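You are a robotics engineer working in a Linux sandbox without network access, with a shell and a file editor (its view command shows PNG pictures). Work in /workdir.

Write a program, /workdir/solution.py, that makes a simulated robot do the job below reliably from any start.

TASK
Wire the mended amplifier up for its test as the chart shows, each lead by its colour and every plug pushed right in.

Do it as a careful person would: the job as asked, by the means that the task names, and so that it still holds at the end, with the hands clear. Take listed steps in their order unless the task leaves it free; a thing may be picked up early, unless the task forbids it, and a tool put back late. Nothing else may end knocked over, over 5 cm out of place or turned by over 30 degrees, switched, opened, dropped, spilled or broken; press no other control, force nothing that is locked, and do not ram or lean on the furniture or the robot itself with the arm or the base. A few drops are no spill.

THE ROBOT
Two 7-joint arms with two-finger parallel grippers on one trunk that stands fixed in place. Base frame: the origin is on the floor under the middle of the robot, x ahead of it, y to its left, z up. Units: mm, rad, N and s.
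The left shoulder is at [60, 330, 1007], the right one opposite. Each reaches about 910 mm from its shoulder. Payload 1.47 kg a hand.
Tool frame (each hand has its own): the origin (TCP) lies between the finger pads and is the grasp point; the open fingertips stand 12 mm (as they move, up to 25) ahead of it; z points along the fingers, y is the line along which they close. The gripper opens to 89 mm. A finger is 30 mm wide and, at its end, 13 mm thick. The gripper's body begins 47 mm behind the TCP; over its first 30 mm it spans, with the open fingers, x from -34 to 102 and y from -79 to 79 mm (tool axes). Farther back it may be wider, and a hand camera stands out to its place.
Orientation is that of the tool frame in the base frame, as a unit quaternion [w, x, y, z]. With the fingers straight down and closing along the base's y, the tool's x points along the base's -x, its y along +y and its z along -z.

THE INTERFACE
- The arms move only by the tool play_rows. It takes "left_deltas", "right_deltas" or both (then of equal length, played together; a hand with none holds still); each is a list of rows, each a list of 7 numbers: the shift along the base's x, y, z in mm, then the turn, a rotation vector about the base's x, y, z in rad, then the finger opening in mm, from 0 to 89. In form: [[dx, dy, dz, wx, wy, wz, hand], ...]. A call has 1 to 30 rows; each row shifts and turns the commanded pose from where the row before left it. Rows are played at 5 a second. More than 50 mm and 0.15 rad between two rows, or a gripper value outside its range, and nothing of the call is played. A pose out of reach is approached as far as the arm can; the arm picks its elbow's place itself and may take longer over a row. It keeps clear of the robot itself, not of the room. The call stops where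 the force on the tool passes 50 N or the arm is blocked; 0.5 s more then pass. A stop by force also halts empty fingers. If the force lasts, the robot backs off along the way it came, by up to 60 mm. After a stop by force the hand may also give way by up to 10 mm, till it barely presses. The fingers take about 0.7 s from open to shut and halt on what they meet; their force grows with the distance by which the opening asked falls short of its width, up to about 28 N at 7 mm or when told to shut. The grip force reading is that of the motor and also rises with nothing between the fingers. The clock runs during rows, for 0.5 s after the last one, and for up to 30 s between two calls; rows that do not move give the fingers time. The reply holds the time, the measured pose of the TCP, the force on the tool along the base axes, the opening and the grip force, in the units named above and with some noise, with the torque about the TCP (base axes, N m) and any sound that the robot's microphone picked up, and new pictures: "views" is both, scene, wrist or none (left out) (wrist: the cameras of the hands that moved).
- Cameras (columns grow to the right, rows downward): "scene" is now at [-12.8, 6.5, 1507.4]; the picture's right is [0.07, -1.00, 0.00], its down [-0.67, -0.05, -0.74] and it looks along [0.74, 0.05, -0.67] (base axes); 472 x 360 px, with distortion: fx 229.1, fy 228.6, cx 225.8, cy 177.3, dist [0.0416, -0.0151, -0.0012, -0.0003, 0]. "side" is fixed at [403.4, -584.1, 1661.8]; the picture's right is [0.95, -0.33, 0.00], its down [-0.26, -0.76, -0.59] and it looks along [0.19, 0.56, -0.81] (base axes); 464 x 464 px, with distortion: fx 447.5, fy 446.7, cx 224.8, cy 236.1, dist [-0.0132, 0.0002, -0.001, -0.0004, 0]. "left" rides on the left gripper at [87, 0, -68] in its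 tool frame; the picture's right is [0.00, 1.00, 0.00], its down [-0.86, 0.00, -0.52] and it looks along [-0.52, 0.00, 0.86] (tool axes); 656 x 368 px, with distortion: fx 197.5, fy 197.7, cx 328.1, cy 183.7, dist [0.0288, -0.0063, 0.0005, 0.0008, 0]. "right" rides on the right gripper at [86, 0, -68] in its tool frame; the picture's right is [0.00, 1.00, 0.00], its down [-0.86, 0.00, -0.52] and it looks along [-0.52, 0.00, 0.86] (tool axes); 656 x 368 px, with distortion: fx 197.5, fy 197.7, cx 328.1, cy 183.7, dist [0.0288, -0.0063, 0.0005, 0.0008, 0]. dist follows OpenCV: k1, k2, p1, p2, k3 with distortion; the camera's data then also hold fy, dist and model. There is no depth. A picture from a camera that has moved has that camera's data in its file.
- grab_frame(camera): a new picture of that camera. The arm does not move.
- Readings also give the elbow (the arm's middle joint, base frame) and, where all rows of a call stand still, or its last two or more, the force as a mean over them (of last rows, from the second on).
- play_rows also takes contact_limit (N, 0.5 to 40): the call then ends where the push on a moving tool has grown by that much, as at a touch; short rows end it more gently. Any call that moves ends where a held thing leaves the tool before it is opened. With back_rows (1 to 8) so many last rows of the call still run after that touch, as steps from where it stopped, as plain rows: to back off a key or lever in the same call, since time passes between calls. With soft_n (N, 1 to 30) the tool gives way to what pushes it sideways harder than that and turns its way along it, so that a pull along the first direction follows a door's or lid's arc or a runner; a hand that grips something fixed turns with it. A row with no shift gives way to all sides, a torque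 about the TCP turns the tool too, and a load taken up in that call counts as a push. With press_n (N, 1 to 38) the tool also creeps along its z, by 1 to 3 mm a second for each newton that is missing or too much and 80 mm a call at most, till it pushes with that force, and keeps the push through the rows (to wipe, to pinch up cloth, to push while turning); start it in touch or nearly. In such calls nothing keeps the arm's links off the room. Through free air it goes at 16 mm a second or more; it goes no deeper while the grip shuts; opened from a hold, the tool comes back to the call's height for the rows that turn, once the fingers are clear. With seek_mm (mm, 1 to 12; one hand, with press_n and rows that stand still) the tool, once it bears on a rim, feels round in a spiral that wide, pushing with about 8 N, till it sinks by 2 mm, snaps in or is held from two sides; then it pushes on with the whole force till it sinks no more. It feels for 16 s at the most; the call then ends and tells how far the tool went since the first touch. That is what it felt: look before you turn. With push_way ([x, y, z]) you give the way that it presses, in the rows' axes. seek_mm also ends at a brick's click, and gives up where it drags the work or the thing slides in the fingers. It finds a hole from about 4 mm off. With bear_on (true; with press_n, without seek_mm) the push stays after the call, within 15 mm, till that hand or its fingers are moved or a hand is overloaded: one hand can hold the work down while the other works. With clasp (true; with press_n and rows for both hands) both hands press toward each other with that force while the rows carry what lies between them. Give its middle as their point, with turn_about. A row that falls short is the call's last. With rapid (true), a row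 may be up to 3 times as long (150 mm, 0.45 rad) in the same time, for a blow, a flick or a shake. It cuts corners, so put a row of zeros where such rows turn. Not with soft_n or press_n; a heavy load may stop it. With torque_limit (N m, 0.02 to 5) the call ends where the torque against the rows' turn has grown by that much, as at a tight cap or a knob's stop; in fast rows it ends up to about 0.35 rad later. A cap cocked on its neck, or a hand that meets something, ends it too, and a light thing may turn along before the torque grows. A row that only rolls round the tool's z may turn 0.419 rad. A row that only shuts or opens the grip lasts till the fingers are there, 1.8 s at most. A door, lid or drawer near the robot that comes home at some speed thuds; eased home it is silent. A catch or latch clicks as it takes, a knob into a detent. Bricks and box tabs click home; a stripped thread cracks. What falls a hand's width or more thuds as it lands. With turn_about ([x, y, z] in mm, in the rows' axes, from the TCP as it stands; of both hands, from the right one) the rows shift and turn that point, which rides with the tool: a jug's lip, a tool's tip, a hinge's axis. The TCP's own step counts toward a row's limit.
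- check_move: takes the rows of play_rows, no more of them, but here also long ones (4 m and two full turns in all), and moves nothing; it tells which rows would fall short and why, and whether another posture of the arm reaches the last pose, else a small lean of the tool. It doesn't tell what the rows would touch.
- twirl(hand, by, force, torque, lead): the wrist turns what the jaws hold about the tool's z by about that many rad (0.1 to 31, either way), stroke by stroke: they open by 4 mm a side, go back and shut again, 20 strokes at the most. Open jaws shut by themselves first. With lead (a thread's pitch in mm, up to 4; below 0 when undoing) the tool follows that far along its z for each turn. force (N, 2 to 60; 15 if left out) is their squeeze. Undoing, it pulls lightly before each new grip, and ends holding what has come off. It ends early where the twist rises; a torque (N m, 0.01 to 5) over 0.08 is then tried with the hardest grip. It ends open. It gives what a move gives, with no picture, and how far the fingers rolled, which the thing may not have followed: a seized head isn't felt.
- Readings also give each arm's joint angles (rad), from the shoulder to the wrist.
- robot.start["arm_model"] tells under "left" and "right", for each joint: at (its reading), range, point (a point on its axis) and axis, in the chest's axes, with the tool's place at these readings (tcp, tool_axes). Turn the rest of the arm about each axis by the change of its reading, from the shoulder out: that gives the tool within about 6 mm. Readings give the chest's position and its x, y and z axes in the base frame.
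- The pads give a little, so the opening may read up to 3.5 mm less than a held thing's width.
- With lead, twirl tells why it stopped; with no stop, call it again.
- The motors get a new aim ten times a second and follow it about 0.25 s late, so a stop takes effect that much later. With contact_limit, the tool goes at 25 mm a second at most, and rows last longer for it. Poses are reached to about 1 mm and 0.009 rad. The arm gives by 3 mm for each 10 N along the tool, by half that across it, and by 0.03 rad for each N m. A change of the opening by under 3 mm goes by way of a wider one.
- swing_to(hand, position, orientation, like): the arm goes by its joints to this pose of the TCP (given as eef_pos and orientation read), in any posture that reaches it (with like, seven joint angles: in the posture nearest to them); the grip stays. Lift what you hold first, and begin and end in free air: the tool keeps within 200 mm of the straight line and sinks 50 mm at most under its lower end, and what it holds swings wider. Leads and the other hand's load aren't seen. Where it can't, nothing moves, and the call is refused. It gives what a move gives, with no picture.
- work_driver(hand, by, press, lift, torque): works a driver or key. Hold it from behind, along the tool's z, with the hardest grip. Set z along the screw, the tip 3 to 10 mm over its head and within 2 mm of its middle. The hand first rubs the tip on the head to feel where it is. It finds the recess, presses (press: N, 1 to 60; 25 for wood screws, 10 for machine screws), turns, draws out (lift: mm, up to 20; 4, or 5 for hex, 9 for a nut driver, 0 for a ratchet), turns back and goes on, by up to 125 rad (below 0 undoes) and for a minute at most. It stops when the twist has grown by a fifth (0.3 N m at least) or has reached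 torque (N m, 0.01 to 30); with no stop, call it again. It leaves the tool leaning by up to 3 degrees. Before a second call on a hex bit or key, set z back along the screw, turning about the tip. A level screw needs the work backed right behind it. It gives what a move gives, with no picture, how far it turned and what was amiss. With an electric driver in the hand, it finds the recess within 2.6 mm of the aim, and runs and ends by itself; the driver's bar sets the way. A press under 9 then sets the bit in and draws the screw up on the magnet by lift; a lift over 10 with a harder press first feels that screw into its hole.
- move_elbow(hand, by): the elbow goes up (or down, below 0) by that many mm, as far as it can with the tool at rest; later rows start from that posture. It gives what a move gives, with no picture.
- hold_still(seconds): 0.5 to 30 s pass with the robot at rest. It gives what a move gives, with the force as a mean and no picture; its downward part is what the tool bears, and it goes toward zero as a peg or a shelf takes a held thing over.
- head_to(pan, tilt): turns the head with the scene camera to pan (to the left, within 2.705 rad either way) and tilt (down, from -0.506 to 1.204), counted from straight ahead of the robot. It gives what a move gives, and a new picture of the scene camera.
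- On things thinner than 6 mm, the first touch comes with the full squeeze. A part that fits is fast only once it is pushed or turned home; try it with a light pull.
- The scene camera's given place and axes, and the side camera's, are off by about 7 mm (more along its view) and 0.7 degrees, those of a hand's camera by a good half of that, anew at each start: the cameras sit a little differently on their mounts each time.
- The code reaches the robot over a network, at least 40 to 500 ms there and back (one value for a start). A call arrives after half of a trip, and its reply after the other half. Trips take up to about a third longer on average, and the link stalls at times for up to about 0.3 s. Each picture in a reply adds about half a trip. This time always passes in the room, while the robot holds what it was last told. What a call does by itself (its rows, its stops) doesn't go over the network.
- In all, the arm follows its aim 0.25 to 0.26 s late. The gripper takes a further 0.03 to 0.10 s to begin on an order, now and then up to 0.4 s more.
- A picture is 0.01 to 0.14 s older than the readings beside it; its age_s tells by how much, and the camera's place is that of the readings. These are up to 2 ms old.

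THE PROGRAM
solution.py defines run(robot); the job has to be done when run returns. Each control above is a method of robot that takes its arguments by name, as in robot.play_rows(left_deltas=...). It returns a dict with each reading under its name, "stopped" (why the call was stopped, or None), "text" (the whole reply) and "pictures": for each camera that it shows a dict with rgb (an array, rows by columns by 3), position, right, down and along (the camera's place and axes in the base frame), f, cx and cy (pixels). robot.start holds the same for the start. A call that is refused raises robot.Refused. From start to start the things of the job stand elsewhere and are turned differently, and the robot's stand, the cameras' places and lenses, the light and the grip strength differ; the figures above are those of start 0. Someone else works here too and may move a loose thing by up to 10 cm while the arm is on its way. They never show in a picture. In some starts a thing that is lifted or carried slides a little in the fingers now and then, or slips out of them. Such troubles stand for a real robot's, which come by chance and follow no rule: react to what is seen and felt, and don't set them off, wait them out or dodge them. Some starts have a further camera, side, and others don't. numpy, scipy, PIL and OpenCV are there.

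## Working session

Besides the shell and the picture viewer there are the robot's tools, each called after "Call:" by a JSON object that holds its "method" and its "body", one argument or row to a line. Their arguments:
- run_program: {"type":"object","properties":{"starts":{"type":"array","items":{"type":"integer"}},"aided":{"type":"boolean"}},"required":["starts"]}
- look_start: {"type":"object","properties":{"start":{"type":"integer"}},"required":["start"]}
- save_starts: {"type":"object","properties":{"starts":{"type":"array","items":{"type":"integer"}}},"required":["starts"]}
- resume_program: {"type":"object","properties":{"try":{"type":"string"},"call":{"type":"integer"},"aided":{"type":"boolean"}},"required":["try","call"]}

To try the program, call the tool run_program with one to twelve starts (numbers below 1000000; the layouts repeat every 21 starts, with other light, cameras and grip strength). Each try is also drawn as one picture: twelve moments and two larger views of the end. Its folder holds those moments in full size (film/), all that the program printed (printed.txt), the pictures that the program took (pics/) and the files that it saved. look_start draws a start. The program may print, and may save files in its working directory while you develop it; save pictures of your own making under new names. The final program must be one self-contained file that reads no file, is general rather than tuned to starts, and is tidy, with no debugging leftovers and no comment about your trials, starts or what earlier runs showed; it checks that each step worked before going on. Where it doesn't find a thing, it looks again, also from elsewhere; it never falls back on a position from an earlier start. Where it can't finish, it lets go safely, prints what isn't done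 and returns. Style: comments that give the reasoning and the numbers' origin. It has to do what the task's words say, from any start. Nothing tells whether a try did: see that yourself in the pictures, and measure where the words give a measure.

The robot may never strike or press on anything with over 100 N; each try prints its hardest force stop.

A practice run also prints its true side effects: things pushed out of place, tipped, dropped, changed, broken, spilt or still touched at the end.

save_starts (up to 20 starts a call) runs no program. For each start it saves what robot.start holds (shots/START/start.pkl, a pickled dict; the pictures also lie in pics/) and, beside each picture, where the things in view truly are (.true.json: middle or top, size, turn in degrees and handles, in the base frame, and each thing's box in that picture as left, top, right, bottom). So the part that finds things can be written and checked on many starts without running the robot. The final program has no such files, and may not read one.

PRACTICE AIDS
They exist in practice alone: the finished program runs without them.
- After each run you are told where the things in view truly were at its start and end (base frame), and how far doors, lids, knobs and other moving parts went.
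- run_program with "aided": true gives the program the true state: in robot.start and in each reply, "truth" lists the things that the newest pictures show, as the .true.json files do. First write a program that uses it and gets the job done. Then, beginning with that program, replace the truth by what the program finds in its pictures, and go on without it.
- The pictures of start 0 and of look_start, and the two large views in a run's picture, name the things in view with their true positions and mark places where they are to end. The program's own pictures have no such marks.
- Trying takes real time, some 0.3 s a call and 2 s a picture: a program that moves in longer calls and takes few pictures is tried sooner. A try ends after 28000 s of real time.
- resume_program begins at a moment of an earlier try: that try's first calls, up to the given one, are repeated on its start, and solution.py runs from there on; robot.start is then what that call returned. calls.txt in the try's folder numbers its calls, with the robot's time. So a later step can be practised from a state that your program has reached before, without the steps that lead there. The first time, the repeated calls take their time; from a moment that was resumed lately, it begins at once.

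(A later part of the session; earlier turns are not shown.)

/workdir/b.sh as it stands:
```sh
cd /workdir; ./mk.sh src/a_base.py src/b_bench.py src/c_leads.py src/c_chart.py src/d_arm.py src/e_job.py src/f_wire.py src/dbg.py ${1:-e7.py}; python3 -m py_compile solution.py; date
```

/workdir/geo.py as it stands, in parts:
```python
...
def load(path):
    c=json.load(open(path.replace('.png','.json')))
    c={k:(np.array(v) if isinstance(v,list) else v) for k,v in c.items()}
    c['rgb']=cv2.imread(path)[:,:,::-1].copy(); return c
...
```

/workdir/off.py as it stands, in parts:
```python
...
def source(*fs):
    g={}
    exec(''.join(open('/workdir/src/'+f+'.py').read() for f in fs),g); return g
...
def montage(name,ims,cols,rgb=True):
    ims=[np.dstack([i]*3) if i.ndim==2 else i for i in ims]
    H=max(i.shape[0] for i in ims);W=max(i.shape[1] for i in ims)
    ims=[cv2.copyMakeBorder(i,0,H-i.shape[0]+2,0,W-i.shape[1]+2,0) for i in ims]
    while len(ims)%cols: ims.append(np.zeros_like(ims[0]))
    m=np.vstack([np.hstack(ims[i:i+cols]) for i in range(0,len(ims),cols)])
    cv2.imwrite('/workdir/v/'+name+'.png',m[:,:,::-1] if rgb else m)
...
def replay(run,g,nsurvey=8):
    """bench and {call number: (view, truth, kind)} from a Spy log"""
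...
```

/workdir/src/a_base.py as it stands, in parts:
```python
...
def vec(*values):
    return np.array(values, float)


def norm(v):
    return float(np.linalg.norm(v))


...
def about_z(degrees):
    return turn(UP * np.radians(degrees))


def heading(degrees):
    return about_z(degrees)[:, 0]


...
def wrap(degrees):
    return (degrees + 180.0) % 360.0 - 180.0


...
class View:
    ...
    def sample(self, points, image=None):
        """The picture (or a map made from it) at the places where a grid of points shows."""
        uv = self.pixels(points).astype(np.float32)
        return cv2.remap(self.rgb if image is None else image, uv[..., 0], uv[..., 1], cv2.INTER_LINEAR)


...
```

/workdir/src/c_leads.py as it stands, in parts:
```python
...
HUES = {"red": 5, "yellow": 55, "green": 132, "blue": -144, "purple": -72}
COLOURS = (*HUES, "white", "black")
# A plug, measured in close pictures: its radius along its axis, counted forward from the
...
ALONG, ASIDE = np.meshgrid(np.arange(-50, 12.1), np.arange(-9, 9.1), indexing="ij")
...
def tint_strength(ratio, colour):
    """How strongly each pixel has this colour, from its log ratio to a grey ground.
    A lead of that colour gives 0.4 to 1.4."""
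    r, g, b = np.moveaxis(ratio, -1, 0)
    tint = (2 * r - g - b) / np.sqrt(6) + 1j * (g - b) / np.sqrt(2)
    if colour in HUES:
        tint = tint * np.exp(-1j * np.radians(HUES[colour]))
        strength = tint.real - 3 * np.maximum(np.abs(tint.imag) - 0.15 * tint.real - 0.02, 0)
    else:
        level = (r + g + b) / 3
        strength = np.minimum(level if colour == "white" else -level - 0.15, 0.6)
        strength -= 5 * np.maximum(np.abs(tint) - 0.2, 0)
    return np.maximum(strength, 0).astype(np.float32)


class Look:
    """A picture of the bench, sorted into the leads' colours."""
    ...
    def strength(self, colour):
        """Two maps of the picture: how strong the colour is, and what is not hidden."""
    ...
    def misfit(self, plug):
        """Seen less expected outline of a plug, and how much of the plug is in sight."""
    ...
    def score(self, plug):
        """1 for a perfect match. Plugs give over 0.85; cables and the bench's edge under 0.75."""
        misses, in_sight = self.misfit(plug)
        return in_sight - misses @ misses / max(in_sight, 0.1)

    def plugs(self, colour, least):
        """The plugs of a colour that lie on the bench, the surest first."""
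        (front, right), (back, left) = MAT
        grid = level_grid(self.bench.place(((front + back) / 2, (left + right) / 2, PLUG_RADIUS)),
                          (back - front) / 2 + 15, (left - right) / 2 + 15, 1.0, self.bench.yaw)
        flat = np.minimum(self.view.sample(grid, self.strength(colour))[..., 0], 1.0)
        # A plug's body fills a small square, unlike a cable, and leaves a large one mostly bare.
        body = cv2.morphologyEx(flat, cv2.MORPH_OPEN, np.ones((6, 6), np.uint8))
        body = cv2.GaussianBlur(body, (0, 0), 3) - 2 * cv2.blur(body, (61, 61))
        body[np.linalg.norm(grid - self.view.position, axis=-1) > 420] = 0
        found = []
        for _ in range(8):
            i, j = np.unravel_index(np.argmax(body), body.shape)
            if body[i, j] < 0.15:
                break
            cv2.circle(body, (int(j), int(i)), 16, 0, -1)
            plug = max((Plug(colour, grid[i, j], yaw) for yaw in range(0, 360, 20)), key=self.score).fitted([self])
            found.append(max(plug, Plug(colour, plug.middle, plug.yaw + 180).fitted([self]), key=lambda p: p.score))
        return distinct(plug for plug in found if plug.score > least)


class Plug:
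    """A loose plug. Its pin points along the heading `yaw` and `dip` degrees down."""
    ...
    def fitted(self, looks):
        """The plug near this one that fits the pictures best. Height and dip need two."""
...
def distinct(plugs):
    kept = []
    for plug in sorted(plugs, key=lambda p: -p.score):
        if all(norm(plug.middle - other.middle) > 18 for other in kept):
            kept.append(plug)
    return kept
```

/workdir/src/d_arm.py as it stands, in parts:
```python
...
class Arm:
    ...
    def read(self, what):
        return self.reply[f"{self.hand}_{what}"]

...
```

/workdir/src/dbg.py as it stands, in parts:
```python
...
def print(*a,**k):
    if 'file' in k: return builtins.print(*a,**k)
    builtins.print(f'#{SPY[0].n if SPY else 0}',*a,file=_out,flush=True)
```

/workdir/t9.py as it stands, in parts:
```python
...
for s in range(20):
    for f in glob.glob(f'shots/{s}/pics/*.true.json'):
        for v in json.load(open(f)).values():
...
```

```bash
cd /workdir && for s in 3 5 7 8 10 11 12 13 14 16 17 18; do echo "== $s"; cut -d' ' -f2- runs/009_start$s/notes.txt | sed 's/array//g; s/ \+/ /g; s/,747\.[0-9]//g; s/ d-\?0//g' | grep -v -E "^ ?(red|yellow|blue) " | tr '\n' ';' | cut -c1-520; echo; done
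```

```text
== 3
bench [670.4 58.6 742.2] 0.03 error 0.16;chart [([158., -35., -5.]), ([160. , -35. , -5.5])] True; green [(658,404 y-170 s0.97), (668,353 y-169 s0.95)]; purple [(637,-273 y166 s0.98), (653,-224 y161 s0.97)]; white [(598,504 y159 s0.93), (617,552 y159 s0.93)]; black [(665,-380 y-156 s0.96), (648,-332 y-162 s0.93)];real time 197;

== 5
bench [670.8 9.3 742. ] 0.03 error 0.1;chart [([199., -96., 3.]), ([200., -96., 3.])] True; green [(751,317 y168 s0.97), (760,368 y168 s0.97)]; purple [(702,-337 y-172 s0.97), (695,-284 y-174 s0.96)]; white [(550,411 y-174 s0.96), (555,359 y-173 s0.95)]; black [(548,-410 y166 s0.94), (561,-360 y165 s0.94)];real time 184;

== 7
bench [670.5 10. 742.7] 0.04 error 0.08;chart [([203., -46., -5.]), ([203., -45., -5.])] True; green [(656,363,748.2 y170 s0.98), (646,311,748.2 y170 s0.96)]; purple [(666,-344,748.2 y171 s0.97), (675,-293,748.2 y171 s0.97)]; white [(571,420,748.2 y167 s0.95), (556,369,748.2 y168 s0.93)]; black [(567,-366,748.2 y169 s0.94), (578,-316,748.2 y168 s0.92)];real time 163;

== 8
bench [670.5 9. 742. ] 0.02 error 0.1;chart [([216. , 40. , -13.5]), ([216., 42., -14.])] False;chart [([216., 41., -14.])] True; green [(746,333 y-152 s0.97), (721,379 y-151 s0.97)]; purple [(784,-354 y-153 s0.97), (761,-306 y-154 s0.97)]; white [(671,473 y-159 s0.96), (651,522 y-159 s0.96)]; black [(619,-404 y175 s0.95)];real time 166;

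== 10
bench [669.7 10.4 742.3] -0.02 error 0.12;chart [([195., -85., 7.]), ([195., -84., 7.])] True; green [(680,376 y176 s0.98), (674,324 y174 s0.97)]; purple [(657,-290 y173 s0.97), (649,-342 y172 s0.97)]; white [(687,475 y145 s0.96), (656,433 y145 s0.96)]; black [(626,-377 y-158 s0.93), (647,-424 y-158 s0.93)];real time 181;

== 11
bench [670.6 9.5 742.4] 0.01 error 0.07;chart [([183., -81., 2.]), ([183., -81., 2.])] True; green [(682,372 y158 s0.98), (663,323 y158 s0.97)]; purple [(756,-328 y-173 s0.97), (750,-277 y-173 s0.95)]; white [(584,429 y-162 s0.94), (570,479 y-163 s0.92)]; black [];real time 178;

== 12
bench [670. 59.9 742.1] 0.0 error 0.07;chart [([203., -59., -6.]), ([203. , -57. , -6.5])] True; green [(696,412 y179 s0.98), (696,360 y180 s0.95)]; purple [(662,-264 y178 s0.97), (661,-221 y178 s0.95)]; white [(639,521 y-147 s0.96), (610,565 y-147 s0.94)]; black [(568,-292 y-154 s0.90), (593,-338 y-156 s0.89)];real time 193;

== 13
bench [669.8 10.2 741.9] -0.01 error 0.08;chart [([155., -4., 0.]), ([158., 3., -3.])] True; green [(756,322 y165 s0.97), (768,373 y165 s0.97)]; purple [(689,-301 y178 s0.97), (686,-353 y178 s0.97)]; white [(671,434 y-171 s0.95), (679,383 y-171 s0.94)]; black [(686,-406 y171 s0.92), (678,-457 y172 s0.91)];real time 172;

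== 14
bench [669.6 10.8 742.2] -0.04 error 0.07;chart [([178., -17., 2.]), ([179., -14., 1.])] True; green [(702,384 y-175 s0.98), (708,333 y-176 s0.97)]; purple [(737,-340 y-165 s0.96), (724,-289 y-165 s0.96)]; white [(652,430 y-159 s0.95), (633,479 y-159 s0.95)]; black [(591,-383 y-164 s0.95), (575,-330 y-163 s0.91)];real time 181;

== 16
bench [670.7 9.3 741.9] -0.0 error 0.08;chart [([195., 15., 5.]), ([195. , 16. , 4.5])] True; green [(722,382 y176 s0.97), (720,330 y175 s0.97)]; purple [(668,-289 y-170 s0.97), (677,-341 y-170 s0.95)]; white [(581,441 y-145 s0.97), (611,398 y-144 s0.94)]; black [(618,-388 y-147 s0.90), (590,-344 y-148 s0.87)];real time 170;

== 17
bench [669.7 10. 742.3] -0.05 error 0.09;chart [([175. , 13. , 8.5]), ([174., 15., 8.])] True; green [(671,360 y179 s0.98), (671,308 y-180 s0.95)]; purple [(670,-340 y160 s0.98), (689,-292 y159 s0.98)]; white [(693,474 y-176 s0.96), (690,527 y-176 s0.95)]; black [(619,-395 y165 s0.94), (608,-445 y165 s0.88)];real time 182;

== 18
bench [669.2 9. 741.5] -0.02 error 0.15;chart [([220. , -24. , 8.5]), ([218., -23., 8.])] True; green [(673,377 y-167 s0.98), (685,327 y-168 s0.97)]; purple [(698,-339 y173 s0.97), (706,-287 y172 s0.96)]; white [(599,480 y-163 s0.95), (613,430 y-163 s0.95)]; black [(565,-369 y-170 s0.81)];real time 190;
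```

```bash
cd /workdir && cat > t12.py <<'EOF'
from off import *
g=source('a_base','b_bench','c_leads','c_chart'); globals().update({k:v for k,v in g.items() if not k.startswith('__')})
ims=[]
for s in (11,18,8):
    b,V=replay(f'009_start{s}',g); v=V[list(V)[5]][0]; L=Look(v,b)
    print(s,[(p.middle.round(),round(p.yaw),round(p.score,2)) for p in L.plugs('black',0.3)])
    st=L.strength('black')[...,0]
    ims+=[v.rgb,np.clip(st*400,0,255).astype(np.uint8)]
montage('a',ims,2)
EOF
python3 t12.py
```

```text
11 [(array([ 686., -459.,  748.]), 358, 0.72), (array([ 691., -408.,  748.]), 359, 0.72)]
18 [(array([ 565., -369.,  747.]), 190, 0.81), (array([ 550., -318.,  747.]), 189, 0.75)]
8 [(array([ 619., -404.,  747.]), 175, 0.95), (array([ 617., -456.,  747.]), 357, 0.76), (array([ 848., -155.,  747.]), 156, 0.62)]
```

View /workdir/v/a.png

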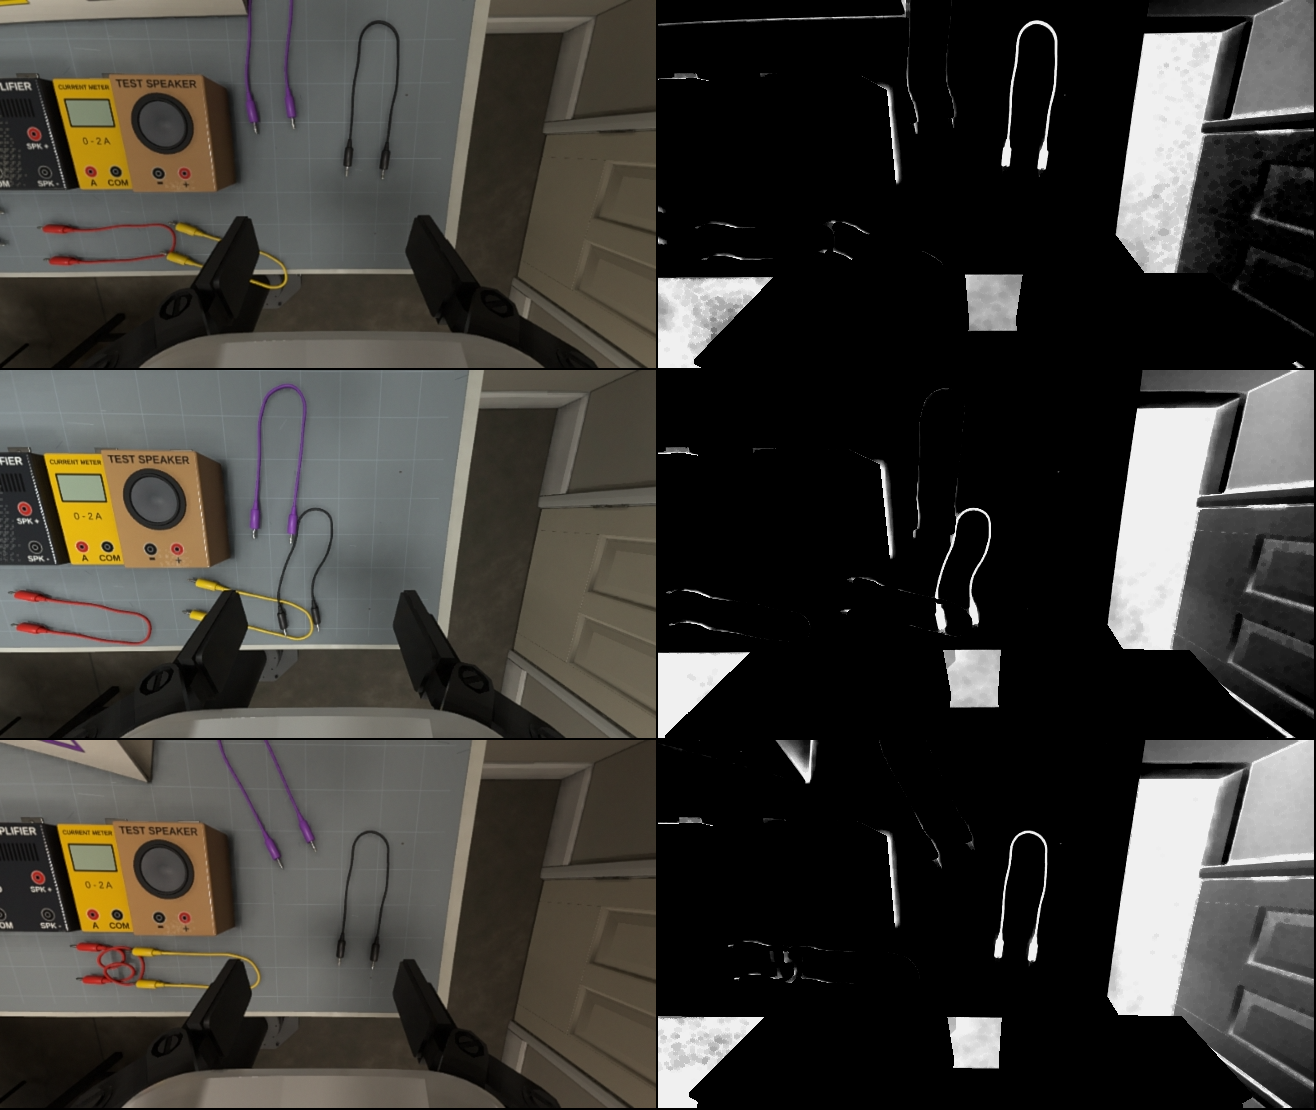

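```bash
cd /workdir && cat > t12.py <<'EOF'
from off import *
g=source('a_base','b_bench','c_leads','c_chart'); globals().update({k:v for k,v in g.items() if not k.startswith('__')})
ims=[]
for s,ps in ((11,((688,-408,175),(684,-460,175))),(18,((554,-317,189),(562,-368,189))),(8,((614,-455,175),))):
    b,V=replay(f'009_start{s}',g); v=V[list(V)[5]][0]; L=Look(v,b)
    for x,y,yaw in ps:
        p=Plug('black',vec(x,y,b.top+5.5),yaw); q=p.fitted([L]); print(s,round(L.score(p),2),q.middle,round(q.yaw),round(q.score,2))
        sheet=p.shoulder+ALONG[...,None]*p.axis+ASIDE[...,None]*heading(yaw+90)
        row=[v.sample(sheet),np.dstack([np.clip(v.sample(sheet,L.strength('black'))[...,0]*400,0,255).astype(np.uint8)]*3),np.dstack([(128+L.misfit(p)[0].reshape(ALONG.shape)*2500).clip(0,255).astype(np.uint8)]*3)]
        ims+=[cv2.resize(np.hstack(row),None,fx=5,fy=5,interpolation=cv2.INTER_NEAREST)]
montage('a',ims,5)
EOF
python3 t12.py
```

```text
11 0.94 [ 688.46 -407.85  747.87] 175 0.95
11 0.92 [ 684.7  -459.56  747.87] 176 0.96
18 0.7 [ 554.26 -317.31  747.01] 189 0.74
18 0.73 [ 563.43 -368.95  747.01] 190 0.88
8 0.89 [ 614.54 -455.46  747.46] 175 0.93
```

View /workdir/v/a.png

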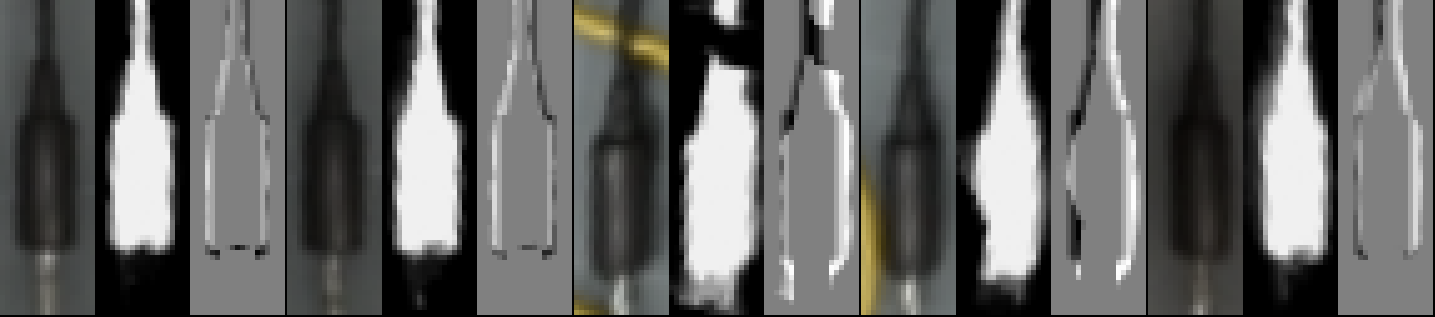

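```bash
cd /workdir && python3 - <<'EOF'
s=open('src/c_leads.py').read()
old=s[s.index("            plug = max((Plug(colour, grid[i, j], yaw)"):s.index("        return distinct(plug for plug in found")]
new='''            # Body and cone look much alike from either end, so both ways round are fitted.
            line = max(range(0, 360, 20), key=lambda yaw: self.score(Plug(colour, grid[i, j], yaw)))
            for yaw in (line, line + 180):
                guesses = [Plug(colour, grid[i, j] + ahead * heading(yaw), yaw + turned)
                           for ahead in range(-6, 13, 3) for turned in (-10, 0, 10)]
                found.append(max(guesses, key=self.score).fitted([self]))
'''
s=s.replace(old,new)
s=s.replace("-level - 0.15, 0.6)","-level - DARK, 0.6)").replace("COLOURS = (","DARK = 0.15\nCOLOURS = (")
open('src/c_leads.py','w').write(s)
EOF
cat > t13.py <<'EOF'
from off import *
import time
g=source('a_base','b_bench','c_leads','c_chart'); globals().update({k:v for k,v in g.items() if not k.startswith('__')})
def truth(s):
    out=[]
    for f in glob.glob(f'shots/{s}/pics/*.true.json'):
        for v in json.load(open(f)).values():
            if isinstance(v,list):
                for t in v:
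                    if isinstance(t,dict) and t['name']=='black plug':
                        m=np.array(t['middle'],float)
                        if all(norm(m-o)>5 for o in out): out.append(m)
    return out
D=[]
for run in sorted(glob.glob('runs/009_*'))+sorted(glob.glob('runs/008_*')):
    b,V=replay(run[5:],g); s=int(run.split('start')[1]); D.append((s,b,V[list(V)[5]][0],truth(s)))
for dark in (0.15,0.25,0.35):
    g['DARK']=dark; E=[];F=[];S=[]; t=time.time()
    for s,b,v,T in D:
        ps=Look(v,b).plugs('black',0.5)
        for m in T:
            p=min(ps,key=lambda p:norm(p.middle-m),default=None)
            if p is None or norm(p.middle-m)>20: S.append(0); continue
            d=(m-p.middle)@about_z(p.yaw); E.append(d[:2]); S.append(p.score if abs(wrap(p.yaw-180))<90 else -1)
        F+=[p.score for p in ps if all(norm(p.middle-m)>20 for m in T)]
    E=np.array(E); print(dark,round(time.time()-t),'scores',np.sort(S)[:8],'false',np.sort(F)[::-1][:5],'along',np.percentile(E[:,0],[0,10,50,90,100]),'across',np.abs(E[:,1]).max())
EOF
python3 t13.py
```

```text
Traceback (most recent call last):
  File "/workdir/t13.py", line 16, in <module>
    b,V=replay(run[5:],g); s=int(run.split('start')[1]); D.append((s,b,V[list(V)[5]][0],truth(s)))
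                                                                                        ~~~~~^^^
  File "/workdir/t13.py", line 11, in truth
    m=np.array(t['middle'],float)
               ~^^^^^^^^^^
KeyError: 'middle'
```

```bash
cd /workdir && head -c 500 shots/3/pics/000_scene.true.json; echo; cat t7.py
```

```text
{"time_s": 0.0, "things": [{"name": "red test lead", "centre": [600.0, -21.0, 745.0], "corners": [[614.0, -75.0, 744.0], [615.0, 67.0, 748.0], [574.0, 36.0, 748.0], [572.0, -78.0, 744.0]], "top_z": 748.0, "box": [219, 177, 249, 189]}, {"name": "red plug", "centre": [598.0, 91.0, 748.0], "size": [11.0, 11.0, 42.0], "yaw": -143.0, "tilt": 90, "foot_top_z": [742.0, 753.0]}, {"name": "red plug", "centre": [556.0, 60.0, 748.0], "size": [11.0, 11.0, 42.0], "yaw": -143.0, "tilt": 90, "foot_top_z": [742
from off import *
from scipy.spatial.transform import Rotation as Ro
import re
for run in sys.argv[1:]:
  L=pickle.load(open(f'runs/{run}/log.pkl','rb')); prev=L[0][2]; print(run); last=None
  for n,(name,k,o) in enumerate(L):
    if 'left_eef_pos' in o: prev=o
    if name=='grab_frame':
        h=k['camera']
        if 9<prev[h+'_grip_width']<14:
            w,x,y,z=prev[h+'_orientation']; R=Ro.from_quat([x,y,z,w]).as_matrix(); p=np.array(prev[h+'_eef_pos'])
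            T=[t for t in o['truth'] if t['name'].endswith('plug')]
            t=min(T,key=lambda t:np.linalg.norm(np.array(t['centre'])-p))
            c=R.T@(np.array(t['centre'])-p)
            if np.linalg.norm(c)<50: print('  ',n,h[0],t['name'],'centre in tool',c,'tilt',t.get('tilt'),'yaw',t['yaw'],'before',last and [(u['centre'],u.get('tilt'),u['foot_top_z']) for u in last[0] if u['name']==t['name'] and np.linalg.norm(np.array(u['centre'])-last[1])<110 and u['centre'][2]<760][:1])
        elif 20<prev[h+'_grip_width']<24: last=(o['truth'],np.array(prev[h+'_eef_pos']))
```

```bash
cd /workdir && sed -i "s/t\['middle'\]/t['centre']/" t13.py && python3 t13.py
```

```text
0.15 12 scores [0.79 0.79 0.82 0.84 0.88 0.88 0.89 0.89] false [0.67 0.64 0.63] along [ 8.17  8.91 10.37 11.87 13.69] across 2.093980810218624
0.25 11 scores [0.77 0.84 0.89 0.9  0.9  0.91 0.92 0.93] false [0.71 0.68 0.55] along [ 8.2   8.79 10.34 11.64 14.54] across 2.334278820338636
0.35 12 scores [0.86 0.89 0.9  0.9  0.92 0.93 0.93 0.93] false [0.81 0.7  0.66 0.55] along [ 7.72  8.36  9.96 11.64 13.28] across 2.431222696903712
```

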